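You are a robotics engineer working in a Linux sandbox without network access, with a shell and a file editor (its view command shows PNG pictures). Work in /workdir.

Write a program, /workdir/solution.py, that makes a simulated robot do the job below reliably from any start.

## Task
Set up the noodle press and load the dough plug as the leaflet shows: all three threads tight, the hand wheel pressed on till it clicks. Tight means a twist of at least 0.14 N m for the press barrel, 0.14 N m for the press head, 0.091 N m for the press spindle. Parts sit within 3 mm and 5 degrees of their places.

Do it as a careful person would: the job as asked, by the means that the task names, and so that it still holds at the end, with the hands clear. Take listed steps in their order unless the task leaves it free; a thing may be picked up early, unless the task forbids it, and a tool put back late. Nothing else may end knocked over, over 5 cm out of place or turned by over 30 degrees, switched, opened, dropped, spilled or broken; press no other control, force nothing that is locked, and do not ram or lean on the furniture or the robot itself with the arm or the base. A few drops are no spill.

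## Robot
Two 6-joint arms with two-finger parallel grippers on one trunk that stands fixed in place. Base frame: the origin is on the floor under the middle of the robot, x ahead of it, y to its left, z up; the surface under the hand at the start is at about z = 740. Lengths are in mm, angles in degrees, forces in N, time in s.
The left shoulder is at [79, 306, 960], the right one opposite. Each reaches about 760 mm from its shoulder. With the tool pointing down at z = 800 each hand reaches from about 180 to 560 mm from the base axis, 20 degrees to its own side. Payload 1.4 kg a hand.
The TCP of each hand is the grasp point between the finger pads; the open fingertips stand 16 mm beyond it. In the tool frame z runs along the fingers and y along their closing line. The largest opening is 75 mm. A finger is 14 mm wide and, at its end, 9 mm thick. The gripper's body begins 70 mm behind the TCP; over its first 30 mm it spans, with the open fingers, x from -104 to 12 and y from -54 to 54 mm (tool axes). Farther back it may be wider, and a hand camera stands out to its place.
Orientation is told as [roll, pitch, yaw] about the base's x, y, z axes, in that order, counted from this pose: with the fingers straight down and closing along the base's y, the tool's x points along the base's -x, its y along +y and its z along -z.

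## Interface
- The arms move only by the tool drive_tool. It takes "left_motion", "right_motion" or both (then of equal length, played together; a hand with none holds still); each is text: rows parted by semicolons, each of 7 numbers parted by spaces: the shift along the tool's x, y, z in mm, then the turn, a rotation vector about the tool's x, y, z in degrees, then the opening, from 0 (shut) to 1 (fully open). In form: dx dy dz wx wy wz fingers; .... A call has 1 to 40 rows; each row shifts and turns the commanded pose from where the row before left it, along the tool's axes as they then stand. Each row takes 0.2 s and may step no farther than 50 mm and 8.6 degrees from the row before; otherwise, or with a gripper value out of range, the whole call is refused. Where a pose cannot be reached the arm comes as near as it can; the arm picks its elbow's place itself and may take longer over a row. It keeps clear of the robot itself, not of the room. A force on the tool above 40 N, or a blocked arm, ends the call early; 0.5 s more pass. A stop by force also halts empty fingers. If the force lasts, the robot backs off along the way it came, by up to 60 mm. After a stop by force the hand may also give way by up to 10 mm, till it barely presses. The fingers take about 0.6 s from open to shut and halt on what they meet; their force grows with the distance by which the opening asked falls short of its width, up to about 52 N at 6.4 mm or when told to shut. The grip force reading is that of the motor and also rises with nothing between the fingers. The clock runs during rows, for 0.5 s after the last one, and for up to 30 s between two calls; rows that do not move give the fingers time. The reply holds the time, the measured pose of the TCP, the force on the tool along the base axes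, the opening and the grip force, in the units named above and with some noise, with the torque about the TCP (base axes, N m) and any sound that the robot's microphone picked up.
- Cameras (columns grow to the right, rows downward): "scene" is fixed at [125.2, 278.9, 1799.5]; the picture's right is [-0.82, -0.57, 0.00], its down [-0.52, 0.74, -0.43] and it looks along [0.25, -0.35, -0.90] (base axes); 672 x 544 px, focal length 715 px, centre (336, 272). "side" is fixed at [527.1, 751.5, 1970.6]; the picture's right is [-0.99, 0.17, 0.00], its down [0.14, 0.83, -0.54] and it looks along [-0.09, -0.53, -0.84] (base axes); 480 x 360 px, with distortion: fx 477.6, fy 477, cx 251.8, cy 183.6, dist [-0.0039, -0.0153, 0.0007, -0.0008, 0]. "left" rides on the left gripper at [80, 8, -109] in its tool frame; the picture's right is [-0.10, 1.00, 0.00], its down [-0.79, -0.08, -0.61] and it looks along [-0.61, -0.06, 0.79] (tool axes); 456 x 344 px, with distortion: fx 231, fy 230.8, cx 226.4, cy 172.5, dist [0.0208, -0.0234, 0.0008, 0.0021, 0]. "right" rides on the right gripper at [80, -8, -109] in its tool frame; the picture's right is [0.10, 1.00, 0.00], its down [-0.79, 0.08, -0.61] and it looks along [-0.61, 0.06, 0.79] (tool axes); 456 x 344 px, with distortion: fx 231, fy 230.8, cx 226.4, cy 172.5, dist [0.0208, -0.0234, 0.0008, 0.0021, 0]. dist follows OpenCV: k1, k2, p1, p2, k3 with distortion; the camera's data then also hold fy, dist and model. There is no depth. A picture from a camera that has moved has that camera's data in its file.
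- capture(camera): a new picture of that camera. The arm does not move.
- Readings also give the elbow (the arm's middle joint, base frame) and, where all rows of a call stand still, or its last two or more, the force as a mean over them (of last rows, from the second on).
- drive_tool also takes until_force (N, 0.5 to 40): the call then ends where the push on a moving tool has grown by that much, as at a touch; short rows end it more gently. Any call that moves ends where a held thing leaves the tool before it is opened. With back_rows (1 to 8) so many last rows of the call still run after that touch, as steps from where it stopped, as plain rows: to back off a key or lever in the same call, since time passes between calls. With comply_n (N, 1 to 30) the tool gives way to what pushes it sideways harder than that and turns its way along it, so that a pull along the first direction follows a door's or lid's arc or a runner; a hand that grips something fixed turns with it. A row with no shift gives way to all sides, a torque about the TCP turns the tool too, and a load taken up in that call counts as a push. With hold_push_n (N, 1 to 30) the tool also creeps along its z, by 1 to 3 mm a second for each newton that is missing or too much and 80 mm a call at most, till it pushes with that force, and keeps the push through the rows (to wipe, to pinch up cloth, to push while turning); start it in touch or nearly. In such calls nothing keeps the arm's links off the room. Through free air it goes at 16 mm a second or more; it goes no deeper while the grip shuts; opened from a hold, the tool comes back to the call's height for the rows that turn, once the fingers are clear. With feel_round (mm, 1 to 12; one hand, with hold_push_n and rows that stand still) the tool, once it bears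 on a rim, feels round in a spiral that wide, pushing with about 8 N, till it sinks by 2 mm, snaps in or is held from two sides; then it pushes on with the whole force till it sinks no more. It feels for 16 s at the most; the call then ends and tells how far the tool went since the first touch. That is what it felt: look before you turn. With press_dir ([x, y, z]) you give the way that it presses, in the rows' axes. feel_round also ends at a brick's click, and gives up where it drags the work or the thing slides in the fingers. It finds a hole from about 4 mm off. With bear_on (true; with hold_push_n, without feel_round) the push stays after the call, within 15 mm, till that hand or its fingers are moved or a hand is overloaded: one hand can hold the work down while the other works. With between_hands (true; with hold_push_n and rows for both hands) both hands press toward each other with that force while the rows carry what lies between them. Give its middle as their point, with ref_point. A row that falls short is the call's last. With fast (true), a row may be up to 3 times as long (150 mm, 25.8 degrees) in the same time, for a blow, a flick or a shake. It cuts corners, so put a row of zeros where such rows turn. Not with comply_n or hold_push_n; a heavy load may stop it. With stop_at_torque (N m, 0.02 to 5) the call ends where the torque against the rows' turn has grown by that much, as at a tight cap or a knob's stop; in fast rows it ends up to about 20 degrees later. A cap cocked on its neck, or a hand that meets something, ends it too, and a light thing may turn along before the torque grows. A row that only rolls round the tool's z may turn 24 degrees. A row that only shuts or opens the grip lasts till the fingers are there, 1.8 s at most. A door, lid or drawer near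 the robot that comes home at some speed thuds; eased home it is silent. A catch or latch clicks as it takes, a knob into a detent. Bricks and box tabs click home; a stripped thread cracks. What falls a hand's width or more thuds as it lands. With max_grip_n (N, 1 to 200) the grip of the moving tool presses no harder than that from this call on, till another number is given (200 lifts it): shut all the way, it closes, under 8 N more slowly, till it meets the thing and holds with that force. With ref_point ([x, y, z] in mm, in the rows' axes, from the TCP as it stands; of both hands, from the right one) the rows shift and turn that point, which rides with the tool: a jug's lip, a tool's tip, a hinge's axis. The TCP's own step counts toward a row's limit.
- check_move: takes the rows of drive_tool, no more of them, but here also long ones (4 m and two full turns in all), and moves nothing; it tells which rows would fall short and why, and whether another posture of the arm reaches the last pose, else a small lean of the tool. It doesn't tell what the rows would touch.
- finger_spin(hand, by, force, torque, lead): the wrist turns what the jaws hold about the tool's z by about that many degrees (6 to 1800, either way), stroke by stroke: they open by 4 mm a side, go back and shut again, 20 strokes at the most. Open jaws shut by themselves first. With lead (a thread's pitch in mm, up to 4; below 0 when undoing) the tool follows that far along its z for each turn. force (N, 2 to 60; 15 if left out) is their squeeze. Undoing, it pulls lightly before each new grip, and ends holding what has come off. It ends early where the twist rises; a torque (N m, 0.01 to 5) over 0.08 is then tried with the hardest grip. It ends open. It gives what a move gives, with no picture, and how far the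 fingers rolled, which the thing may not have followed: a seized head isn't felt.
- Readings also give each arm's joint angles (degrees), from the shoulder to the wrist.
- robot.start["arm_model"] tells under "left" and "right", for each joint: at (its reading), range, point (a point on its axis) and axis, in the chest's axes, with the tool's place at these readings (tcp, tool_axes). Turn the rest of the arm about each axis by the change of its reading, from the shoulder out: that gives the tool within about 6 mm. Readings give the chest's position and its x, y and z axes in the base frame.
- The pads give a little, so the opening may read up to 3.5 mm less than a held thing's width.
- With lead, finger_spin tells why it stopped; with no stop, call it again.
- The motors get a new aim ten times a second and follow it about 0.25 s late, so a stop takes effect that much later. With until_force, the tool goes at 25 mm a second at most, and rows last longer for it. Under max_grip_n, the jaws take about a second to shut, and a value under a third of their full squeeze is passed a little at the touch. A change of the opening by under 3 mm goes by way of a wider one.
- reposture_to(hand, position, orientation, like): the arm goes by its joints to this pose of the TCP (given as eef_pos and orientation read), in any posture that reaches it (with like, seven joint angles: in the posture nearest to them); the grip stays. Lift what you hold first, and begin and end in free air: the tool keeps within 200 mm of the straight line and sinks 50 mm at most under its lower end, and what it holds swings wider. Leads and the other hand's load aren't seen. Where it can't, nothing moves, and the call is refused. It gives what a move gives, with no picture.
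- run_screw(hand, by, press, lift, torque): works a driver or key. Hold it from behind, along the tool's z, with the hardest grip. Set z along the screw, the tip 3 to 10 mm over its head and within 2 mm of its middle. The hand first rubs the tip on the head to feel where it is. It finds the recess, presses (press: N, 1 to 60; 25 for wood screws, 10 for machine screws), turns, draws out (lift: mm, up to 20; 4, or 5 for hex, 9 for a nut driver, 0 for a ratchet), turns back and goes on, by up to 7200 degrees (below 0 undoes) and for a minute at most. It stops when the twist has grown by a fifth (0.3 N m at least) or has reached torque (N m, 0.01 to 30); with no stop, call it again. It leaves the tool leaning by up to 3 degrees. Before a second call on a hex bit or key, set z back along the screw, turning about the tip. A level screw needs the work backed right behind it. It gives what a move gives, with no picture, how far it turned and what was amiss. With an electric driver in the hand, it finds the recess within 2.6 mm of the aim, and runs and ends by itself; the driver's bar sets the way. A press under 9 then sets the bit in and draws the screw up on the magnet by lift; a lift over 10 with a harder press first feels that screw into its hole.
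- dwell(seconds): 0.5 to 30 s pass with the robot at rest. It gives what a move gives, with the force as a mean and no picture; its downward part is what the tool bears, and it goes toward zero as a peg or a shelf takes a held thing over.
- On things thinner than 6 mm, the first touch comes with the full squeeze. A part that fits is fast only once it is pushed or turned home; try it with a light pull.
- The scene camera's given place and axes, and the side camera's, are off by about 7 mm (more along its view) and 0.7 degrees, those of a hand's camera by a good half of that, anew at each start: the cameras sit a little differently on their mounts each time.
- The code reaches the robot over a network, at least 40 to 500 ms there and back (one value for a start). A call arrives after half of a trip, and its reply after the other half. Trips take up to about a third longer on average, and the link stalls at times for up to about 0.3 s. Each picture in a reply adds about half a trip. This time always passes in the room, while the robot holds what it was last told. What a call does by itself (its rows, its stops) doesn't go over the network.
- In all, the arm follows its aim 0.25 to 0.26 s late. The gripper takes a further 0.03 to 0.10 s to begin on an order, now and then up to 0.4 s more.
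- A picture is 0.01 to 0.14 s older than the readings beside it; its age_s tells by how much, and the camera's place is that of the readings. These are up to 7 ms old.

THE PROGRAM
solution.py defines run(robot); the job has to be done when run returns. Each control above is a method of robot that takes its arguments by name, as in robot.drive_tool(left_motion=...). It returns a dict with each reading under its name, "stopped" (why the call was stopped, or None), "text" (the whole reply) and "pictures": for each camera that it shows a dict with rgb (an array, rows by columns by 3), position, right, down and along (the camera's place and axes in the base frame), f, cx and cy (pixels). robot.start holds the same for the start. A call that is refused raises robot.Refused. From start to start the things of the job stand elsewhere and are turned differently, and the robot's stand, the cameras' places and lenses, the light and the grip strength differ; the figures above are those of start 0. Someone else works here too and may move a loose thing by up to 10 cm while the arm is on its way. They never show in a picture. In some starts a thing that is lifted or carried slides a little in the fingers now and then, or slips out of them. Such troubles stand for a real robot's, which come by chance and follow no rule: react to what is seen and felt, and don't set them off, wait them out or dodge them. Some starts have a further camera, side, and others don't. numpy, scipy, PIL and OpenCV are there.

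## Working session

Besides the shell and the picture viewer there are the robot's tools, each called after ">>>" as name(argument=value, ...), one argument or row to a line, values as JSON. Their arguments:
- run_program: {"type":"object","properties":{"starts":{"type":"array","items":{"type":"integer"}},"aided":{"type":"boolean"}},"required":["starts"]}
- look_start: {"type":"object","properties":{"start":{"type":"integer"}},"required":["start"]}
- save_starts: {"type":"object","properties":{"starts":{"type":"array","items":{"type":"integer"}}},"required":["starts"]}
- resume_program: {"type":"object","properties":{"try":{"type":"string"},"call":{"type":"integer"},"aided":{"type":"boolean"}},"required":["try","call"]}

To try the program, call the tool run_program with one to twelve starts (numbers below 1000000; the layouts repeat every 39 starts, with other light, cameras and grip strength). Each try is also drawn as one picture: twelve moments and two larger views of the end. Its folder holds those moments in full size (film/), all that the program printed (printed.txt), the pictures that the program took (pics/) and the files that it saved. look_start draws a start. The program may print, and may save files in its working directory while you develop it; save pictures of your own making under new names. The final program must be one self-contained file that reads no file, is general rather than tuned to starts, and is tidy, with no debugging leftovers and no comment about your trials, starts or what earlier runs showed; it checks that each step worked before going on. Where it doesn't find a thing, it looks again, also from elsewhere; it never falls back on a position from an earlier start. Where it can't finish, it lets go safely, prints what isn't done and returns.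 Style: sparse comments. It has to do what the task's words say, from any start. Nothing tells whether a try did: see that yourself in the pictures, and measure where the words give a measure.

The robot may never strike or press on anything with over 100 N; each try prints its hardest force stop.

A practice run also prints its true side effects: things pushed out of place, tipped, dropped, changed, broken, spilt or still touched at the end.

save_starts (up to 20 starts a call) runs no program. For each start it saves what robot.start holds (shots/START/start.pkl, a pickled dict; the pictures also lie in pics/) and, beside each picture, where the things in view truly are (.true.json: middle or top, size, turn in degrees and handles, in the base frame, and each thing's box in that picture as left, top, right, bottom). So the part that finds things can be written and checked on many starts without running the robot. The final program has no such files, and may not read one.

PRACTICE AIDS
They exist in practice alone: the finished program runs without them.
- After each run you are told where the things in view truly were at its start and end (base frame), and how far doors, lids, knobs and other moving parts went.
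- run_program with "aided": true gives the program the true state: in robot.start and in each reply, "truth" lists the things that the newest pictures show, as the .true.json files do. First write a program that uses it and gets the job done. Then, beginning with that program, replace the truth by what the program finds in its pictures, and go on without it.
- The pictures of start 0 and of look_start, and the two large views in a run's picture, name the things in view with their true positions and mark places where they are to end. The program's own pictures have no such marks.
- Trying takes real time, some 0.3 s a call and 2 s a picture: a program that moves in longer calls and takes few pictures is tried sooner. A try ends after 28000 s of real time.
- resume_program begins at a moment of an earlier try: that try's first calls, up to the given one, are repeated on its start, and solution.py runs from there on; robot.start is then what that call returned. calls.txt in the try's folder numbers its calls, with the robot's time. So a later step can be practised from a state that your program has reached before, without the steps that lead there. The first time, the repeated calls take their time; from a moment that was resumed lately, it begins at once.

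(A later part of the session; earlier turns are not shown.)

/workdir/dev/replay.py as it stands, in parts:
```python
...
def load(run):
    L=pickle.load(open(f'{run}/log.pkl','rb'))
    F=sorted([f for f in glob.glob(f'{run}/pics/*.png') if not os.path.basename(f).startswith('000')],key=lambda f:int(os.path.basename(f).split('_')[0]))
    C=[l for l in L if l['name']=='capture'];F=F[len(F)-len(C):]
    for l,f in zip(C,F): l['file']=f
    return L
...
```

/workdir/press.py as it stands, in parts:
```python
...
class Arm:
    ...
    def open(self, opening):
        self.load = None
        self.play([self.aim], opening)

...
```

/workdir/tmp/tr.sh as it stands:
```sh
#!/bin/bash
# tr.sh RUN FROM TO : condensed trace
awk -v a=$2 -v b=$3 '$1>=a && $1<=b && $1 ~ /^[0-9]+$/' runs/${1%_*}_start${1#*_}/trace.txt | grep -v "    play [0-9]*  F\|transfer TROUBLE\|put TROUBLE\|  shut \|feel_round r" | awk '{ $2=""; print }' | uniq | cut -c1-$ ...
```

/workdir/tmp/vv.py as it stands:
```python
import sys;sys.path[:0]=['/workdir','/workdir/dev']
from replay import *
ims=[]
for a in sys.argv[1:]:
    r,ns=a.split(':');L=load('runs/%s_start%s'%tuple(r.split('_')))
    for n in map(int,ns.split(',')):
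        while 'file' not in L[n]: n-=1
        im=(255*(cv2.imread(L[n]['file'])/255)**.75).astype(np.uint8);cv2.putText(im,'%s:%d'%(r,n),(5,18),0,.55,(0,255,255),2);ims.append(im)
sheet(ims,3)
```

```bash
cd /workdir; cat src/d_arm.py
```

```text
# Arms

JOINT_LOW = np.array([-146, -86, 32, -86, 4, -116])
JOINT_HIGH = np.array([171, 116, 158, 86, 176, 116])
HOME = np.array([0, 30, 95, 55, 90, 0])  # about here the position is read right, whatever the joints' offsets
BIAS_LIMIT = np.array([2.0, 2.5, 2.5, 5, 5, 5])
DITHER = np.array([0.35, 0.7, -0.9, 0.8, 0.7, 0.8])
ERROR_SPREAD = np.array([1, 1, 1, 2, 2, 4, 0.6, 0.6, 0.6, 3, 3, 3, 0.7, 0.7, 0.4, 0.6, 0.6, 0.6, 0.12, 0.12, 0.12])
SAGGING = np.array([[0, 1, 0, 0, 0, 0], [0, 1, 1, 0, 0, 0], [0, 0, 0, 1, 0, 0]])  # the joints that bear each link
STIFFNESS = np.array([80, 80, 80, 10, 10, 10])  # N m per radian
FULL_OPENING = 75.0


def forward(side, q):
    return (shift(60, 300 * side, 960) @ rz(-side * q[0]) @ shift(20) @ ry(q[1]) @ shift(z=264) @ ry(q[2])
            @ shift(-60, 0, 245) @ ry(q[3]) @ shift(z=74.25) @ rx(side * (90 - q[4])) @ rz(-side * q[5])
            @ shift(44, 0, 166.05))


def inverse(side, tools):
    """The joint angles for one tool pose or many; NaN where a pose is out of reach."""
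    x, y, z = np.moveaxis(tools[..., :3, :] @ [-44, 0, -166.05, 1] - [60, 300 * side, 960], -1, 0)
    swing = np.arctan2(y, x)
    ahead, across = ((tools[..., 0, axis] + 1j * tools[..., 1, axis]) * np.exp(-1j * swing) for axis in (2, 0))
    pitch, bend = np.arctan2(ahead.real, tools[..., 2, 2]) % (2 * np.pi), -np.arcsin(np.clip(ahead.imag, -1, 1))
    pitched = (tools[..., 2, 0] + 1j * across.real) * np.exp(-1j * pitch)
    roll = np.arctan2(np.cos(bend) * across.imag + np.sin(bend) * pitched.real, pitched.imag)
    wrist = z + 1j * (np.hypot(x, y) - 20) - 74.25 * np.exp(1j * pitch)
    upper, fore = 264, math.hypot(245, 60)
    cosine = (abs(wrist) ** 2 - upper ** 2 - fore ** 2) / (2 * upper * fore)
    elbow = np.arccos(np.where(abs(cosine) > 1, np.nan, cosine))
    q1, q2 = np.angle(wrist) - np.angle(upper + fore * np.exp(1j * elbow)), elbow + math.atan2(60, 245)
    return np.degrees(np.stack([-side * swing, q1, q2, pitch - q1 - q2, np.pi / 2 - side * bend, -side * roll], -1))


def is_within_limits(q, reserve=0):
    """A nearly straight elbow gives little more reach, so it needs more reserve."""
    return ((q > JOINT_LOW + reserve * np.array([1, 1, 3, 1, 1, 1])) & (q < JOINT_HIGH - reserve)).all(-1)


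@functools.cache
def hand_spheres(opening):
    """The gripper and its camera as spheres (x, y, z, radius) in the tool frame."""
    corners = np.array([[8, -66], [8, 16], [-7, 16], [-98, -55], [-40, -40]], float)
    outline = np.vstack([np.linspace(a, b, count, endpoint=False)
                         for a, b, count in zip(corners, np.roll(corners, -1, 0), (8, 2, 16, 2, 2))])
    spheres = [(x, side * (opening / 2 + y), z, 0) for x, z in outline for y in (0, 13 - z / 4.2) for side in (1, -1)]
    spheres += [(x, y, -84, 14) for x in np.linspace(-88, -2, 6) for y in np.linspace(-40, 40, 5)]
    spheres += [(-44, 0, -130, 38), (-44, 0, -175, 45), (80, 0, -109, 22), (45, 0, -112, 14)]
    return np.array(spheres, float)


def forearm_spheres(side, q):
    """The wrist's motor and the forearm as spheres in the tool frame."""
    wrist = shift(-44, 0, -166.05) @ rz(side * q[5]) @ rx(side * (q[4] - 90))
    forearm = wrist @ shift(z=-74.25) @ ry(-q[3])
    centres = [apply(wrist, [[-62, 0, 0], [-50, 0, -50]]), apply(forearm, [[0, 0, -z] for z in (0, 60, 120, 180)])]
    return np.c_[np.vstack(centres), np.full(6, 42)]


class Link:
    """The robot and its latest readings."""

    def __init__(self, robot):
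        self.robot, self.latest, self.heard = robot, robot.start, ""

    def call(self, name, **arguments):
        try:
            reply = getattr(self.robot, name)(**arguments)
        except self.robot.Refused as refusal:
            raise Trouble(f"the robot refused a move: {refusal}") from refusal
        if "left_eef_pos" in reply:
            self.latest = reply
        self.heard += reply.get("heard") or ""
        return reply


class Arm:
    """One arm with a model of how far its tool truly lies from where the motors read it."""

    def __init__(self, link, name):
        self.link, self.name, self.side = link, name, 1 if name == "left" else -1
        self.base, self.frame = shift(60, 300 * self.side), np.eye(4)
        self.command, self.bias, self.opening = self.reading(), np.zeros(6), self.width()
        picture = link.latest["pictures"].get(name) or link.call("capture", camera=name)["pictures"][name]
        self.given_mount = self.finger_mount = inv(self.reading()) @ camera_pose(picture)
        self.table_colour = np.ones(3)
        self.load = self.manner = self.hold = self.first_hold = None
        self.set_errors(np.zeros(len(ERROR_SPREAD)))
        self.aim = self.joints()

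    def read(self, key):
        return np.array(self.link.latest[f"{self.name}_{key}"], float)

    def width(self):
        return float(self.read("grip_width"))

    def reading(self):
        roll, pitch, yaw = self.read("orientation")
        return shift(*self.read("eef_pos")) @ rz(yaw) @ ry(pitch) @ rx(roll) @ ry(180)

    def joints(self):
        return inverse(self.side, self.reading())

    def set_errors(self, errors):
        """Joint offsets, sag, the offset of the arm's base and that of the camera."""
        self.errors = errors
        middle = shift(350, 50 * self.side, 800)
        drift = (forward(self.side, HOME + errors[:6]) - forward(self.side, HOME))[:3, 3]
        self.stand = self.frame @ middle @ twist(errors[9:15]) @ inv(middle) @ shift(*-drift)
        self.mount = self.finger_mount @ twist(errors[15:])

    def offsets(self, q):
        loads = np.sin(np.radians(np.cumsum(q[..., 1:4], -1) - [0, 14, 0])) - [0.6, 1, 0]
        return self.errors[:6] + (self.errors[6:9] + [0.3, 0.3, 0.4]) * loads @ SAGGING

    def tool(self, q=None):
        """The true pose of the tool at these joint readings, or now."""
        q = self.joints() if q is None else q
        return self.stand @ forward(self.side, q + self.offsets(q))

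    def solve_all(self, tools):
        """The joint readings at which the tool truly has these poses."""
        true = inverse(self.side, inv(self.stand) @ tools)
        return true - self.offsets(true - self.offsets(true))

    def solve(self, tool, reserve=0):
        q = self.solve_all(tool)
        return q if is_within_limits(q, reserve) else None

    def bearing(self, place):
        return angle_of(*(place - self.base)[:2, 3])

    def look(self):
        view = View(self, self.link.call("capture", camera=self.name)["pictures"][self.name])
        if self.load:
            self.load.place = self.tool(view.joints) @ self.hold
        return view

    def fit_mount(self, views):
        """Finds how the camera sits on the hand from the fingers' outline."""
        at, prior = inv(self.given_mount), certainty(3.5, 2.5, 4.5, 0.35, 0.35, 0.35)
        starts = [at @ shift(*offset) for offset in itertools.product((-7, 0, 7), (-5, 0, 5), (-9, 0, 9))]
        at = max((views[0].fit(views[0].fingers, at, prior, (), start, 5) for start in starts), key=Fit.merit).pose
        for view in views:
            fit = view.fit(view.fingers, at, prior, widest=1.3)
            at, prior = fit.pose, prior + fit.information
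        self.finger_mount = inv(at)
        self.set_errors(self.errors)
        for view in views:
            view.mask_fingers()

    def calibrate(self, sightings, place):
        """Fits the errors to sightings (view, fit) of the foot. Gives its place and the misfits."""
        def misfits(x):
            self.set_errors(x[:-3])
            there = place @ shift(*x[-3:-1]) @ rz(x[-1])
            gaps = [inv(view.pose @ fit.pose) @ there for view, fit in sightings]
            return np.array([untwist(gap @ rz(-120 * round(heading(gap) / 120))) for gap in gaps])

        weights = np.array([fit.weight(0.55, 0.55, 0.55, 0.14, 0.14, 0.14) for _, fit in sightings])
        x, prior = np.r_[self.errors, 0, 0, 0], certainty(*ERROR_SPREAD, 50, 50, 50)
        for tolerance in (1000, 200, 50, 12, 12, 12):
            errors = misfits(x)
            slopes = np.stack([(misfits(x + 0.01 * step) - errors) * 100 for step in np.eye(len(x))], 2)
            scores = np.einsum("ni,nij,nj->n", errors, weights, errors)
            weighted = np.einsum("nik,nij,n->nkj", slopes, weights, 1 / (1 + scores / tolerance))
            x = x - np.linalg.solve(prior + (weighted @ slopes).sum(0),
                                    prior @ x + np.einsum("nkj,nj->k", weighted, errors))
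        self.set_errors(x[:-3])
        return place @ shift(*x[-3:-1]) @ rz(x[-1]), scores

    def play(self, rows, opening=None, **options):
        """Sends the arm through rows of joint readings. Gives the reason if it was stopped."""
        self.opening = min(self.opening if opening is None else opening, FULL_OPENING)
        way = [(self.command, self.aim)]
        for q in rows:
            start, goal = way[-1][0], forward(self.side, q + self.bias)
            parts = int(max(norm(untwist(inv(start) @ goal).reshape(2, 3)) / [48, 8.3])) + 1
            way += [(blend(start, goal, (i + 1) / parts), q) for i in range(parts)]
        for first in range(1, len(way), 40):
            command, steps = self.command, []
            for goal, aim in way[first:first + 40]:
                steps.append(np.round(untwist(inv(command) @ goal), 3))
                command = command @ twist(steps[-1])
            text = ";".join(" ".join(f"{v:.3f}" for v in (*step, self.opening / FULL_OPENING)) for step in steps)
            reply = self.link.call("drive_tool", **{f"{self.name}_motion": text}, **options)
            if reply["stopped"] or "out of reach" in reply["text"]:
                self.command, self.aim, self.bias = self.reading(), self.joints(), np.zeros(6)
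                if not reply["stopped"]:
                    self.link.call("reposture_to", hand=self.name, position=self.read("eef_pos").tolist(),
                                   orientation=self.read("orientation").tolist())
                return reply["stopped"] or "fell short"
            self.command, self.aim = command, aim
        return None

    def paced(self, path, pace):
        """Rows along a path of joint readings, about pace mm apart, easing in and out."""
        tools = [forward(self.side, q) for q in path]
        steps = np.array([untwist(inv(a) @ b) for a, b in zip(tools, tools[1:])])
        way = np.r_[0, np.cumsum(np.maximum(norm(steps[:, :3]) / pace, norm(steps[:, 3:]) / 7.5) + 1e-9)]
        rows = np.arange(int(way[-1]) + 3)
        marks = np.cumsum(np.minimum(1, np.minimum(rows + 0.8, rows[::-1] + 0.3) / 2))
        return list(np.stack([np.interp(marks / marks[-1] * way[-1], way, joint) for joint in np.array(path).T], 1))

    def reach(self, tool):
        q = self.solve(tool, -2)
        if q is None:
            raise Trouble("a move is out of reach")
        return q

    def follow(self, rows, opening=None):
        stopped = self.play(rows, opening)
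        if stopped:
            raise Trouble(f"the {self.name} arm {stopped}")

    def glide(self, goal, pace=15, rest=1):
        """Moves the tool along a straight line."""
        start = self.tool(self.aim)
        rows = self.paced([self.reach(blend(start, goal, share)) for share in np.linspace(0, 1, 9)], pace)
        self.follow(rows + rows[-1:] * rest)

    def rise(self, height, pace=15):
        """Goes straight up, as far as the arm reaches."""
        here = self.tool(self.aim)
        goals = (shift(z=up) @ here for up in np.linspace(height, 0, 9))
        self.glide(next((goal for goal in goals if self.solve(goal, -1) is not None), here), pace, 2)

    def back_off(self, distance):
        self.glide(self.tool(self.aim) @ shift(z=-distance), 12, 2)

    def push(self, force):
        """How much farther the soft joints have to be sent for the tool to press down with this force."""
        height = self.tool(self.aim)[2, 3]
        levers = np.array([height - self.tool(self.aim + 0.01 * step)[2, 3] for step in np.eye(6)]) * 100
        return force * levers * np.degrees(1) ** 2 / 1000 / STIFFNESS

    def feel_round(self, tool, radius, force):
        """Circles with the tool while it sinks to a pose and presses down."""
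        drop, push, rows = (tool - self.tool(self.aim))[2, 3], self.push(force), []
        for i, share in enumerate(np.linspace(0, 1, int(9 + 3 * radius))[1:]):
            x, y = np.interp(share, [0, 0.25, 0.7, 0.9], [0.3, radius, radius, 0]) * np.array(cos_sin(65 * i))
            rows.append(self.reach(shift(x, y, -drop * max(1 - 1.3 * share, 0)) @ tool) + push)
        self.follow(rows)
        self.aim = self.aim - push

    def lower(self, depth):
        """Goes straight down till something is touched."""
        rows = [self.solve(shift(z=-drop) @ self.tool(self.aim)) for drop in np.arange(0, depth, 4)]
        self.play(list(itertools.takewhile(lambda q: q is not None, rows)), until_force=8)

    def settle(self, tolerance):
        """Shakes the joints free of their friction."""
        self.follow([self.aim + share * DITHER for share in (1, -1, 0.8, -0.65, 0.5, -0.35, 0.2, -0.1, 0, 0)])
        self.trim(tolerance)

    def trim(self, tolerance):
        """Corrects the command, within bounds, till the tool rests where it was sent."""
        for gain in (0.8, 0.6, 0.6, 0.5):
            if norm((self.tool() - self.tool(self.aim))[:3, 3] * [1, 1, 0.4]) < tolerance:
                break
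            change = np.clip(self.bias + gain * (self.aim - self.joints()), -BIAS_LIMIT, BIAS_LIMIT) - self.bias
            self.bias = self.bias + change
            self.follow([self.aim - share * change for share in (0.75, 0.5, 0.25, 0, 0)])

    def open(self, opening):
        self.load = None
        self.play([self.aim], opening)

    def shut(self, force):
        self.play([self.aim], 0, max_grip_n=force)
        self.play([self.aim] * 2)
```

```bash
cd /workdir; python tmp/vv.py 040_51:132,142,149,206,210,245; tail -30 runs/040_start51/printed.txt | cut -c1-250
```

```text
Trying again, as the leg did not go in.
Trying again, as the leg did not go in.
Trying again, as the leg did not go in.
Stopped, as the leg could not be fitted. Not fitted: leg, leg, leg, cradle, die, barrel, plug, piston, head, spindle, wheel.
cpu 94 calls 459
```

View /workdir/tmp/m.png

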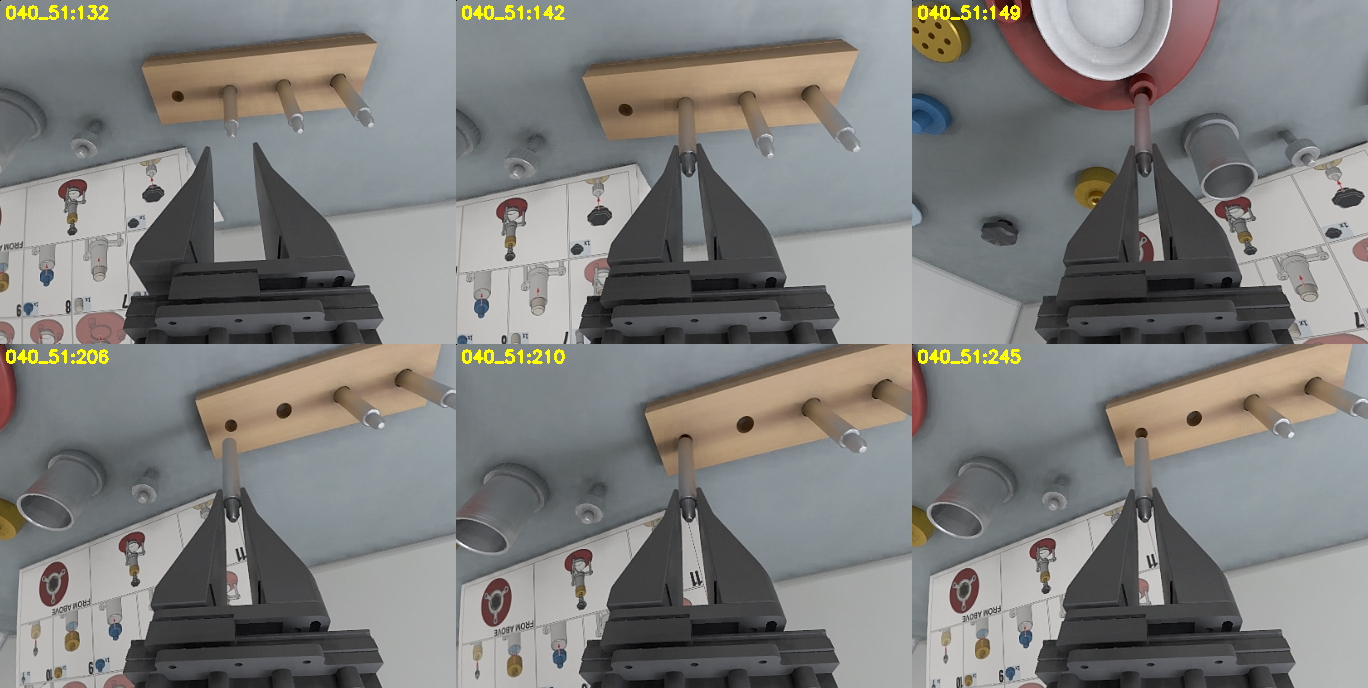

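```bash
cd /workdir; tmp/tr.sh 040_64 600 645 200; python - <<'E'
import json,glob
for f in sorted(glob.glob('shots/25/**/*.true.json',recursive=True))[:1]+sorted(glob.glob('shots/25/**/*scene*.true.json',recursive=True))[:1]:
    print(f); d=json.load(open(f))
    print(str(d)[:1800])
E
```

```text
603  examine q0.80/125 best0.81 of 449 0.76 [752.2 143.3 739.3] y-0 l2.3 cpu270
603  search !! True [752.2 143.3 739.3] y-0 l2.3 true[752 139 740] t0 err[0.2 4.3 -0.7] cpu270
603  fit_part ======== spindle cpu270
606  track spindle True q0.78/121 [752.8 142.2 737.9] y-0 l2.0 true[752 139 740] t0 err[0.8 3.2 -2.1]
613  track spindle True q0.80/102 [752.4 144.3 738.3] y0 l1.8 true[752 139 740] t0 err[0.4 5.3 -1.7]
621  track spindle False q0.19/122 [752.4 144.3 738.3] y0 l1.8 true[736 144 738] t90 err[16.4 0.3 0.3]
621  look_for !! spindle
623  track spindle False q0.39/124 best0.42 of 5 [752.4 144.3 738.3] y0 l1.8 true[736 144 738] t90 err[16.4 0.3 0.3]
625  track spindle False q0.44/124 best0.47 of 3 [752.4 144.3 738.3] y0 l1.8 true[736 144 738] t90 err[16.4 0.3 0.3]
627  track spindle False q0.44/124 best0.54 of 3 [752.4 144.3 738.3] y0 l1.8 true[736 144 738] t90 err[16.4 0.3 0.3]
629  track spindle False q0.44/126 best0.50 of 5 [752.4 144.3 738.3] y0 l1.8 true[736 144 738] t90 err[16.4 0.3 0.3]
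629  search !! spindle cpu278
640  examine q0.44/122 best0.79 of 500 0.69 [748.4 134.9 745.5] y152 l77.3 cpu294
640  search !! True [748.4 134.9 745.5] y152 l77.3 true[736 144 738] t90 err[12.4 -9.1 7.5] cpu294
640  close_in !! False
643  track spindle False q0.58/85 [748.4 134.9 745.5] y152 l77.3 true[736 144 738] t90 err[12.4 -9.1 7.5]
643  search !! spindle cpu294
shots/25/pics/000_left.true.json
{'time_s': 0.0, 'things': [{'name': 'press foot', 'centre': [394.0, -226.0, 756.0], 'size': [170.0, 170.0, 32.0], 'yaw': 78.0, 'tilt': 0, 'foot_top_z': [740.0, 772.0]}, {'name': 'noodle dish', 'centre': [389.0, -25.0, 754.0], 'size': [90.0, 88.0, 29.0], 'yaw': 163.0, 'tilt': 0, 'foot_top_z': [740.0, 769.0], 'box': [-7, 117, 12, 161]}, {'name': 'press leg', 'centre': [549.0, 143.0, 790.0], 'size': [12.0, 12.0, 89.0], 'yaw': -85.0, 'tilt': 0, 'foot_top_z': [746.0, 835.0], 'box': [115, 198, 128, 214]}, {'name': 'press leg', 'centre': [553.0, 93.0, 790.0], 'size': [12.0, 12.0, 89.0], 'yaw': -85.0, 'tilt': 0, 'foot_top_z': [746.0, 835.0], 'box': [82, 202, 104, 236]}, {'name': 'press leg', 'centre': [557.0, 43.0, 790.0], 'size': [12.0, 12.0, 89.0], 'yaw': -85.0, 'tilt': 0, 'foot_top_z': [746.0, 835.0], 'box': [56, 204, 80, 239]}, {'name': 'press cradle', 'centre': [391.0, 167.0, 748.0], 'size': [138.0, 123.0, 17.0], 'yaw': 78.0, 'tilt': 0, 'foot_top_z': [740.0, 757.0], 'box': [66, 79, 155, 158]}, {'name': 'noodle die', 'centre': [336.0, -433.0, 749.0], 'size': [42.0, 42.0, 18.0], 'yaw': -153.0, 'tilt': 0, 'foot_top_z': [740.0, 758.0]}, {'name': 'dough plug', 'centre': [417.0, -612.0, 760.0], 'size': [38.0, 38.0, 40.0], 'yaw': 137.0, 'tilt': 0, 'foot_top_z': [740.0, 780.0]}, {'name': 'piston', 'centre': [553.0, -405.0, 755.0], 'size': [42.0, 42.0, 30.0], 'yaw': -171.0, 'tilt': 0, 'foot_top_z':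 [740.0, 770.0]}, {'name': 'press barrel', 'centre': [466.0, -395.0, 778.0], 'size': [58.0, 58.0, 77.0], 'yaw': 142.0, 'tilt': 0, 'foot_top_z': [740.0, 817.0]}, {'name': 'press head', 'centre': [580.0, -488.0, 757.0], 'size': [58.0, 58.0, 34.0], 'yaw': 67.0, 'tilt': 0, 'foot_top_z': [740.0, 774.0]}, {'name': 'press spindle', 'centre': [752.0, 139.0, 767.0], 'size': [26.0, 26.0, 55.0], 'ya
shots/25/pics/000_scene.true.json
{'time_s': 0.0, 'things': [{'name': 'press foot', 'centre': [394.0, -226.0, 756.0], 'size': [170.0, 170.0, 32.0], 'yaw': 78.0, 'tilt': 0, 'foot_top_z': [740.0, 772.0], 'box': [337, 247, 417, 331]}, {'name': 'noodle dish', 'centre': [389.0, -25.0, 754.0], 'size': [90.0, 88.0, 29.0], 'yaw': 163.0, 'tilt': 0, 'foot_top_z': [740.0, 769.0], 'box': [266, 219, 312, 263]}, {'name': 'press leg', 'centre': [549.0, 143.0, 790.0], 'size': [12.0, 12.0, 89.0], 'yaw': -85.0, 'tilt': 0, 'foot_top_z': [746.0, 835.0], 'box': [250, 123, 259, 144]}, {'name': 'press leg', 'centre': [553.0, 93.0, 790.0], 'size': [12.0, 12.0, 89.0], 'yaw': -85.0, 'tilt': 0, 'foot_top_z': [746.0, 835.0], 'box': [273, 132, 281, 152]}, {'name': 'press leg', 'centre': [557.0, 43.0, 790.0], 'size': [12.0, 12.0, 89.0], 'yaw': -85.0, 'tilt': 0, 'foot_top_z': [746.0, 835.0], 'box': [296, 141, 303, 161]}, {'name': 'press cradle', 'centre': [391.0, 167.0, 748.0], 'size': [138.0, 123.0, 17.0], 'yaw': 78.0, 'tilt': 0, 'foot_top_z': [740.0, 757.0], 'box': [184, 163, 251, 225]}, {'name': 'noodle die', 'centre': [336.0, -433.0, 749.0], 'size': [42.0, 42.0, 18.0], 'yaw': -153.0, 'tilt': 0, 'foot_top_z': [740.0, 758.0], 'box': [451, 352, 475, 376]}, {'name': 'dough plug', 'centre': [417.0, -612.0, 760.0], 'size': [38.0, 38.0, 40.0], 'yaw': 137.0, 'tilt': 0, 'foot_top_z': [740.0, 780.0], 'box': [557, 359, 582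, 382]}, {'name': 'piston', 'centre': [553.0, -405.0, 755.0], 'size': [42.0, 42.0, 30.0], 'yaw': -171.0, 'tilt': 0, 'foot_top_z': [740.0, 770.0], 'box': [494, 252, 509, 273]}, {'name': 'press barrel', 'centre': [466.0, -395.0, 778.0], 'size': [58.0, 58.0, 77.0], 'yaw': 142.0, 'tilt': 0, 'foot_top_z': [740.0, 817.0], 'box': [478, 278, 494, 307]}, {'name': 'press head', 'centre': [580.0, -488.0, 757.0], 'size': [58.0, 58.0, 
```

```bash
cd /workdir; cat src/f_finding.py
```

```text
# Finding things

# The heights of each thing's clearest outlines, and its colour inside the first of them: brightness,
# red and yellow as log ratios to the table's. The surest come first.
LOOKS = {
    "foot": ((13, 32), (-0.45, 0.5, 0.02)), "rack": ((26,), (-0.13, 0.25, 0.3)), "head": ((24,), (-0.4, 0.26, 0.95)),
    "piston": ((11,), (-0.45, -0.47, -0.35)), "die": ((17,), (-0.35, 0.25, 0.9)), "cradle": ((8,), (0.25, 0, 0)),
    "dish": ((26,), (0.38, 0, 0)), "saucer": ((13,), (0.23, -0.12, -0.08)), "barrel": ((77,), (-0.15, 0, 0)),
    "wheel": ((24,), (-0.65, 0, 0)), "plug": ((38,), (0.35, 0.04, 0.04)), "spindle": ((43,), (0.1, 0, 0)),
}
# The tilts, besides upright, at which a part can come to rest when it has fallen.
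RESTS = {"leg": (90,), "die": (90,), "barrel": (94, 180), "plug": (90,), "piston": (90, 124),
         "head": (90, 151, 180), "spindle": (90,), "wheel": (38, 90, 180)}
TABLE_AREA = (130, -760), (880, 560)
FOOT_AREA = (100, -500), (750, 400)
SWEEP = ((-15, 245, 960, (12,)), (0, 290, 960, (20, -18, -52)), (20, 440, 930, (-50, -28, -5, 18)))
STANDING = certainty(4, 4, 1, 0.5, 0.5, 5)
LYING = certainty(4, 4, 1.5, 2, 2, 6)
GOOD_FIT, FAIR_FIT = 0.72, 0.6
LEG_FLOOR, SAUCER_FLOOR = 6.0, 5.0


def tones(colours):
    return colours.mean(2), colours[..., 0] - colours[..., 1], colours[..., 1] - colours[..., 2]


def propose(chart, kind, count, area=True):
    """The likeliest upright places of a thing in the chart, with their scores."""
    (heights, colour), shape = LOOKS[kind], SHAPES[kind]
    _, colours, weight = chart.layer(heights[0])
    shown = np.float32(weight > 0.005)
    strange = shown * np.minimum(sum(((np.clip(tone, -0.75, most) - usual) / spread) ** 2 for tone, usual, spread, most
                                     in zip(tones(colours), colour, (0.45, 0.14, 0.22), (1, 0.5, 2))), 4)
    yaws, scores = np.arange(0, shape.period or 1, 250 / shape.radius), []
    for yaw in yaws:
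        points, tangents = apply(rz(yaw), shape.points), apply(rz(yaw), shape.tangents)
        levels, across = [abs(points[:, 2] - height) <= 2 for height in heights], tangents[:, 0] - 1j * tangents[:, 1]
        edges = np.mean([chart.gather(chart.layer(height)[0], points[level, :2], -across[level] ** 2 / level.sum())
                         for height, level in zip(heights, levels)], 0)
        rim = points[levels[0], :2] - 4 * unit(points[levels[0], :2])
        share = chart.gather(shown, rim, 1 / len(rim))
        scores.append(np.where(area & (share > 0.2), edges - 0.2 * chart.gather(strange, rim, 1 / len(rim)), -1))
    scores = np.array(scores)
    return [(shift(*chart.grid[cell], TABLE) @ rz(yaws[scores.argmax(0)[cell]]), scores.max(0)[cell])
            for cell in chart.peaks(scores.max(0), count, 20)]


def find_leaflet(chart, beyond_x):
    """The middle of the leaflet's lower edge: a step from dark to bright, of the board's length."""
    bright = chart.layer(0)[1].mean(2)
    step = np.clip(np.c_[bright[:, 3:], bright[:, -3:]] - bright - 0.1, 0, 0.25)
    y = np.arange(-250, 251, 2)
    weights = np.where(abs(y) < LEAFLET_HALF_WIDTH, 1, -2)
    scores = {yaw: chart.gather(step, np.outer(y, rz(yaw)[:2, 1]), weights) * (chart.grid[..., 0] > beyond_x)
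              for yaw in range(-12, 13)}
    yaw = max(scores, key=lambda yaw: scores[yaw].max())
    return shift(*chart.grid[chart.peaks(scores[yaw], 1, 0)[0]], TABLE) @ rz(yaw) @ shift(-3)


def find_platform(views):
    """How far out the robot's platform reaches: its lower edge is dark against the table."""
    chart = Chart([view for view in views if view.pose[0, 3] > 180], (120, -440), (205, 440))
    _, colours, weight = chart.layer(55)
    return chart.grid[0, np.gradient(colours.mean(2), axis=1)[(weight > 0.005).all(1)].sum(0).argmax(), 0] - 1


def centred(shape, place):
    """A shape's pose as seen from its own middle, in the base's axes."""
    return shift(*-apply(place, [0, 0, shape.height / 2])) @ place


def at_rest(shape, place):
    """How surely a shape that rests on something is at this place."""
    return STANDING if lean(place) < 12 else hinged(LYING, centred(shape, place))


def red_disc(chart, least=0.6, area=True):
    """Roughly where the foot is, by its colour alone, if at least this share of it shows."""
    _, colours, weight = chart.layer(14)
    red = np.float32(tones(colours)[1] > 0.35)

    def mean(values, radii):
        points = np.vstack([circle(r, r) for r in radii])
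        return chart.gather(values, points, 1 / len(points))

    share = mean(red, range(10, 85, 8))
    score = share - mean(red, (90, 98, 106)) - 0.2 * mean((weight > 0.005) - red, (74, 82))
    score[~(area & (share > least))] = -9
    return shift(*chart.grid[score > score.max() - 0.01].mean(0), TABLE) if score.max() > -9 else None


def sight_foot(view):
    place = red_disc(Chart([view], *FOOT_AREA))
    if place is None:
        return None
    best = max((view.fit(SHAPES["foot"], inv(view.pose) @ place @ rz(yaw), certainty(15, 15, 15, 4, 4, 30), widest=7)
                for yaw in range(0, 120, 15)), key=Fit.merit)
    return best if best.merit() > GOOD_FIT else None


class Eyes:
    """Calibrates the arms, charts the table and keeps track of the things on it."""

    def __init__(self, scene, arms):
        self.scene, self.arms, self.bare_spots = scene, arms, []
        self.views, self.layout = [], []  # the first pictures, and the shapes and places found in them

    def take(self, arm):
        for other in self.arms:
            if other is not arm:
                self.scene.park(other)

    def look_from(self, arm, q):
        self.take(arm)
        self.scene.travel(arm, q, None if arm.load else FULL_OPENING)
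        return arm.look()

    def sweep_stops(self, arm, offset=0):
        stops = [arm.solve(arm.base @ rz((bearing - offset) * arm.side) @ shift(radius, 0, height) @ hand(0, tilt))
                 for tilt, radius, height, bearings in SWEEP for bearing in bearings]
        gap = self.scene.gauge(arm, FULL_OPENING)
        return [q for q in stops if q is not None and gap(q) > 15]

    def sweep(self, arm, offset=0):
        return [self.look_from(arm, q) for q in self.sweep_stops(arm, offset)]

    def viewpoints(self, arm, spot, count):
        """Postures, as near and as unlike as may be, in which the hand camera sees the spot."""
        gap, found = self.scene.gauge(arm, FULL_OPENING, arm.load, bool(arm.load), TABLE + 15), []
        c, s = cos_sin(10 if arm.load else 22)
        for distance in range(300 if arm.load else 230, 640, 35):
            for yaw, tilt in itertools.product(sorted(range(-90, 91, 15), key=abs), (0, 12, -10, 24, 36)):
                q = arm.solve(shift(*spot[:3, 3]) @ hand(arm.bearing(spot) + yaw, tilt)
                              @ shift(s * distance - 80, 0, 109 - c * distance), 3)
                if q is not None and gap(q) > 20 and not self.scene.hides(spot[:3, 3], (arm.tool(q) @ arm.mount)[:3, 3]):
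                    found.append(q)
            if len(found) > 4 * count:
                break
        chosen = found[:1]
        while len(chosen) < min(count, len(found)):
            chosen.append(max(found, key=lambda q: norm((q - chosen) * [2, 2, 2, 1, 1, 1]).min()))
        return chosen

    def views_of(self, arm, spot, count):
        """Pictures of a spot from several sides, each taken only when it is asked for."""
        for q in self.viewpoints(arm, spot, count):
            yield self.look_from(arm, q)

    def calibrate(self, arm, foot):
        """Learns an arm's errors from pictures of the foot, and gives the foot's place."""
        for attempt in range(3):
            views = self.sweep(arm, 8 * attempt)
            if not attempt:
                arm.fit_mount(views)
            spot = red_disc(Chart(views, *FOOT_AREA)) if foot is None or attempt == 1 else foot
            if spot is None:
                continue
            views += [self.look_from(arm, q) for q in sorted(self.viewpoints(arm, spot, 9), key=lambda q: q[5])]
            sightings = [(view, fit) for view in views for fit in [sight_foot(view)] if fit]
            if len(sightings) < 6:
                continue
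            place, misfits = arm.calibrate(sightings, on_table(sightings[-1][0].pose @ sightings[-1][1].pose))
            if (misfits < 60).sum() >= max(6, 0.65 * len(misfits)):
                self.views += views
                return place
            arm.set_errors(0 * arm.errors)
        raise Trouble(f"the {arm.name} hand camera could not be calibrated on the foot")

    def prepare(self):
        """The foot also ties the two arms' frames together, so it must not have been moved in between."""
        first, second = self.arms
        foot = self.calibrate(first, None)
        place = self.calibrate(second, foot)
        if apart(place, foot) > 12:
            foot = next((on_table(view.pose @ fit.pose) for view in self.views_of(first, place, 4)
                         for fit in [sight_foot(view)] if fit), place)
        second.frame = foot @ inv(place @ rz(120 * round(heading(inv(place) @ foot) / 120)))
        second.set_errors(second.errors)
        for arm in self.arms:
            own = [view for view in self.views if view.arm is arm]
            _, colours, weight = Chart(own, (320, 150 * arm.side - 300), (520, 150 * arm.side + 300)).layer(0)
            arm.table_colour = np.exp(np.median(colours[weight > 0.01], 0) / 2)
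        self.scene.platform_front = find_platform(self.views)
        self.note("foot", foot)
        self.chart_table()

    def note(self, kind, place, carrier=None):
        thing = self.scene.add(kind, place, carrier)
        self.layout.append((thing.shape, place))
        if kind == "rack":
            legs = [self.confirm("leg", place @ shift(*hole, LEG_FLOOR)) for hole in RACK_HOLES]
            for leg, _ in sorted(legs, key=lambda leg: -leg[1])[:3]:
                self.note("leg", leg, thing)

    def confirm(self, kind, place):
        """Fits a thing in the three first pictures that show its place best. Gives the place and the merit."""
        def setting(view):
            back = inv(view.pose)
            return back @ place, [(other, back @ there) for other, there in self.layout if 15 < apart(there, place) < 110]

        shape, prior = SHAPES[kind], certainty(3, 3, 1.5, 0.7, 0.7, 4)
        views = sorted(self.views, key=lambda view: -len(view.outline(shape, *setting(view))[0])
                       / norm((view.pose - place)[:3, 3]) ** 2)[:3]
        fits = [view.fit(shape, at, prior, others) for view in views for at, others in [setting(view)]]
        found = [view.pose @ fit.pose for view, fit in zip(views, fits)]
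        middle = np.median([seen[:2, 3] for seen in found], 0)
        merits = sorted(fit.merit() * (norm(seen[:2, 3] - middle) < 6) for fit, seen in zip(fits, found))
        return shift(*middle, place[2, 3]) @ rz(heading(found[0])), merits[1]

    def identify(self, chart, kind, leniency):
        """Adds the thing to the scene if the chart shows it. Otherwise gives the places that came nearest."""
        saucers, options = self.scene.all("saucer"), []
        for place, score in propose(chart, kind, 8):
            if kind == "plug" and saucers and apart(place, saucers[0].place) < 25:
                place = shift(z=SAUCER_FLOOR) @ place
            elif self.scene.is_taken(place, 2):
                continue
            if len(options) < 3 and self.scene.is_open(place[:3, 3]):
                options.append((*self.confirm(kind, place), score))
        good = [(2 * merit + score, place) for place, merit, score in options
                if min(merit + min(score, 0.5) / 5 - 0.81, (score - 0.2) / 2) > -leniency]
        if good:
            self.note(kind, max(good, key=lambda option: option[0])[1])
        return [] if good else [option[0] for option in options[:2]]

    def chart_table(self):
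        for attempt in range(4):
            chart = Chart(self.views, *TABLE_AREA)
            self.scene.leaflet = find_leaflet(chart, self.scene.all("foot")[0].place[0, 3] + 85)
            doubts = {kind: self.identify(chart, kind, 0.025 * attempt) for kind in LOOKS if not self.scene.all(kind)}
            missing = [kind for kind in doubts if kind != "saucer" and not self.scene.all(kind)]
            if not missing or attempt == 3:
                break
            for arm in self.arms:
                spots = [spot for kind in missing for spot in doubts[kind] if spot[1, 3] * arm.side > 0]
                self.views += [view for spot in spots for view in self.views_of(arm, spot, 2)]
                if attempt:
                    self.views += self.sweep(arm, 7 * attempt)
        self.scene.charted = True
        self.find_bare_spots()

    def find_bare_spots(self):
        """Spots (x, y, room) amid the things where a picture shows plain table, or where a known thing stands."""
        places, room = np.float32([thing.place[:2, 3] for thing in self.scene.things]), 0
        charts = [Chart([view], places.min(0) - 110, places.max(0) + 110) for view in self.views]
        grid = charts[0].grid
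        known = np.any([norm(grid - [x, y]) < r + 25 for x, y, r, *_ in self.scene.posts()], 0)
        for edges, colours, weight in (chart.layer(0) for chart in charts):
            plain = np.all([abs(tone) < limit for tone, limit in zip(tones(colours), (0.35, 0.09, 0.09))], 0)
            bare = known | plain & (abs(edges) < 0.5) & (weight > 0.02)
            room = np.maximum(room, cv2.distanceTransform(np.uint8(bare), cv2.DIST_L2, 5) * Chart.CELL)
        spots = np.dstack([grid, room])[::5, ::5].reshape(-1, 3)
        self.bare_spots = [(x, y, np.inf) for x, y in places] + [
            (x, y, room) for x, y, room in spots if cv2.pointPolygonTest(cv2.convexHull(places), (x, y), True) > -40]

    def fit(self, view, thing, place, prior=None, start=None, widest=3):
        back, moved = inv(view.pose), place @ inv(thing.place)
        others = [(other.shape, back @ there) for other in self.scene.things if other is not thing
                  for there in [moved @ other.place if other.root() is thing else other.place]
                  if apart(there, place) < 200] + [(self.scene, back)] * int(place[0, 3] < 300)
        return view.fit(thing.shape, back @ place, at_rest(thing.shape, place) if prior is None else prior, others,
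                        None if start is None else back @ start, widest)

    def whereabouts(self, view, thing):
        """Places that a loose thing may have been pushed to, as far as the picture tells."""
        if thing.fallen or thing.kind not in LOOKS:
            return []
        chart, period = Chart([view], thing.place[:2, 3] - 220, thing.place[:2, 3] + 220), thing.shape.period or 1
        area = norm(chart.grid - thing.place[:2, 3]) < 125
        if thing.kind == "foot":
            spot = red_disc(chart, 0.12, area)
            return [] if spot is None else [spot @ rz(heading(thing.place) + yaw) for yaw in range(-45, 46, 15)]
        return [place @ rz(period * round(heading(inv(place) @ thing.place) / period))
                for place, score in propose(chart, thing.kind, 4, area)
                if score > 0.08 and self.scene.is_open(place[:3, 3]) and not self.scene.is_taken(place, 0, thing)]

    def track(self, view, thing):
        """Whether the picture shows a thing at its place or, if it is loose, nearby. Notes the place."""
        fit = self.fit(view, thing, thing.place)
        if fit.merit() < GOOD_FIT + 0.06 and not thing.carrier:
            fits = [self.fit(view, thing, place, widest=7 if thing.kind == "foot" else 4)
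                    for place in self.whereabouts(view, thing)]
            fit = max([fit] + [other for other in fits if other.merit() > GOOD_FIT + 0.03 and other.merit()
                               > fit.merit() + 0.08 * (apart(view.pose @ other.pose, thing.place) > 15)], key=Fit.merit)
        seen = view.pose @ fit.pose
        if fit.merit() < (FAIR_FIT if apart(seen, thing.place) < 3 else GOOD_FIT):
            return False
        if apart(seen, thing.place) > 5 or abs(heading(inv(thing.place) @ seen)) > 8:
            self.scene.move(thing, seen)
        thing.place = seen
        return True

    def follow(self, view, thing):
        """Tracks a thing that may have been moved together with what carries it."""
        root = thing.root()
        return self.track(view, thing) or root is not thing and self.track(view, root) and self.track(view, thing)

    def look_for(self, arm, thing):
        """Whether a thing is seen about its place from somewhere else."""
        return any(self.follow(view, thing) for view in self.views_of(arm, thing.place, 4))

    def suspects(self, view, thing, near, radius, leaning=()):
        """Poses around a place, upright or fallen, at which the picture may show the thing. The best come first."""
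        spots, tilts = self.scene.ledges(near, radius), (0, *RESTS.get(thing.kind, ()), *leaning)
        places = [place for tilt in tilts for place in view.scan(thing.shape, tilt, spots)]
        fits = [self.fit(view, thing, place) for place in places + [thing.place] + thing.guesses]
        return [view.pose @ fit.pose for fit in sorted(fits, key=Fit.merit)[::-1] if fit.merit() > FAIR_FIT]

    def is_plausible(self, thing, place, overlooked):
        """What the first pictures show as well, away from the parts, is some other thing."""
        if any(norm(untwist(inv(guess) @ place)[:5]) < 7 for guess in thing.guesses):
            return True
        if not (self.scene.is_open(apply(place, thing.shape.hull)).mean() > 0.5 and self.scene.can_rest(thing, place)):
            return False
        if lean(place) < 12 and (overlooked or any(apart(place, there) < 20 for _, there in self.layout)):
            return True
        return self.confirm(thing.kind, place)[1] < FAIR_FIT

    def triangulate(self, views, thing, place):
        """The merit of the pose near a place that suits several pictures at once, and that pose."""
        def fits_within(spread, widest):
            prior = hinged(certainty(*[spread] * 6), shift(z=-thing.shape.height / 2))
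            return [self.fit(view, thing, place, prior, widest=widest) for view in views]

        ground = apply(place, thing.shape.hull)[:, 2].min()
        for spread, widest in ((5, 5), (4, 4), (2, 2), (2, 2)):
            information, pull = hinged(certainty(15, 15, 0.5, 10, 10, 10), centred(thing.shape, place)), 0
            for view, fit in zip(views, fits_within(spread, widest)):
                weight = fit.weight(1.5, 1.5, 1.5, 0.7, 0.7, 0.7)
                information, pull = information + weight, pull + weight @ untwist(inv(place) @ view.pose @ fit.pose)
            place = place @ twist(np.linalg.solve(information, pull))
            place = shift(z=ground - apply(place, thing.shape.hull)[:, 2].min()) @ place
        fits = fits_within(1, 2)
        shares = np.array([min(fit.count / 40, 1) for fit in fits])
        misses = norm(np.array([(view.pose @ fit.pose - place)[:3, 3] for view, fit in zip(views, fits)]))
        return shares @ ([fit.quality for fit in fits] - (misses / 25) ** 2) / max(shares.sum(), 2.5), place

    def examine(self, thing, near, radius, overlooked, views):
        """The merit and the pose around a place on which pictures from several sides agree best."""
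        for arm in sorted(self.arms, key=lambda arm: apart(arm.base, near)):
            views += self.views_of(arm, near, 4 - len(views))
        leaning = (74, 106) if thing.kind in ("leg", "spindle") else (45,)
        options = [place for view in views for place in itertools.islice(
            (place for place in self.suspects(view, thing, near, radius, leaning)
             if self.is_plausible(thing, place, overlooked)), 3)]
        best = 0, None
        for place in options:
            found = self.triangulate(views, thing, place)
            if found[0] > best[0] and self.is_plausible(thing, found[1], overlooked):
                best = found
        if thing.kind == "leg" and best[0] and lean(best[1]) > 12:  # its two ends look much alike
            best = max(best, self.triangulate(views, thing, best[1] @ shift(z=thing.shape.height) @ ry(180)),
                       key=lambda option: option[0])
        return best

    def clues(self, thing, elsewhere, overlooked):
        """Where to look closely: at its last place, and then wherever the sweeps show something like it."""
        if not elsewhere:
            yield thing.place, 110, []
        seen = [thing.place] * 2 * elsewhere
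        for offset, arm in itertools.product((0, 14), sorted(self.arms, key=lambda arm: apart(arm.base, thing.place))):
            for view in (self.look_from(arm, q) for q in self.sweep_stops(arm, offset)):
                for place in self.suspects(view, thing, view.pose @ shift(z=260), 330):
                    if sum(apart(place, other) < 30 for other in seen) < 2 and self.is_plausible(thing, place, overlooked):
                        seen.append(place)
                        yield place @ shift(z=thing.shape.height / 2), 40, [view]
                        break

    def search(self, thing, elsewhere=False):
        """Whether a lost thing is found, near its last place or anywhere on the table. Notes the place."""
        overlooked = elsewhere and not thing.guesses
        self.scene.things.remove(thing)
        self.scene.charted = False
        try:
            for near, radius, views in self.clues(thing, elsewhere, overlooked):
                least = GOOD_FIT if views else FAIR_FIT + 0.07
                merit, found = self.examine(thing, near, radius, overlooked, views)
                if merit > least:
                    if apart(found, thing.place) > 5:
                        thing.carrier, thing.screwed_in = None, 0.0
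                    self.scene.move(thing, found)
                    return True
            return False
        finally:
            self.scene.things.append(thing)
            self.scene.charted = True

    def watch(self, view, near):
        """Checks on the loose things around a place."""
        for thing in self.scene.things:
            if not thing.carrier and thing is not view.arm.load and 10 < apart(thing.place, near) < 220:
                at = inv(view.pose) @ thing.place
                if len(view.outline(thing.shape, at)[0]) > 0.3 * len(thing.shape.points):
                    before = thing.place
                    if self.track(view, thing) and apart(thing.place, before) < 5:
                        thing.place = before
```

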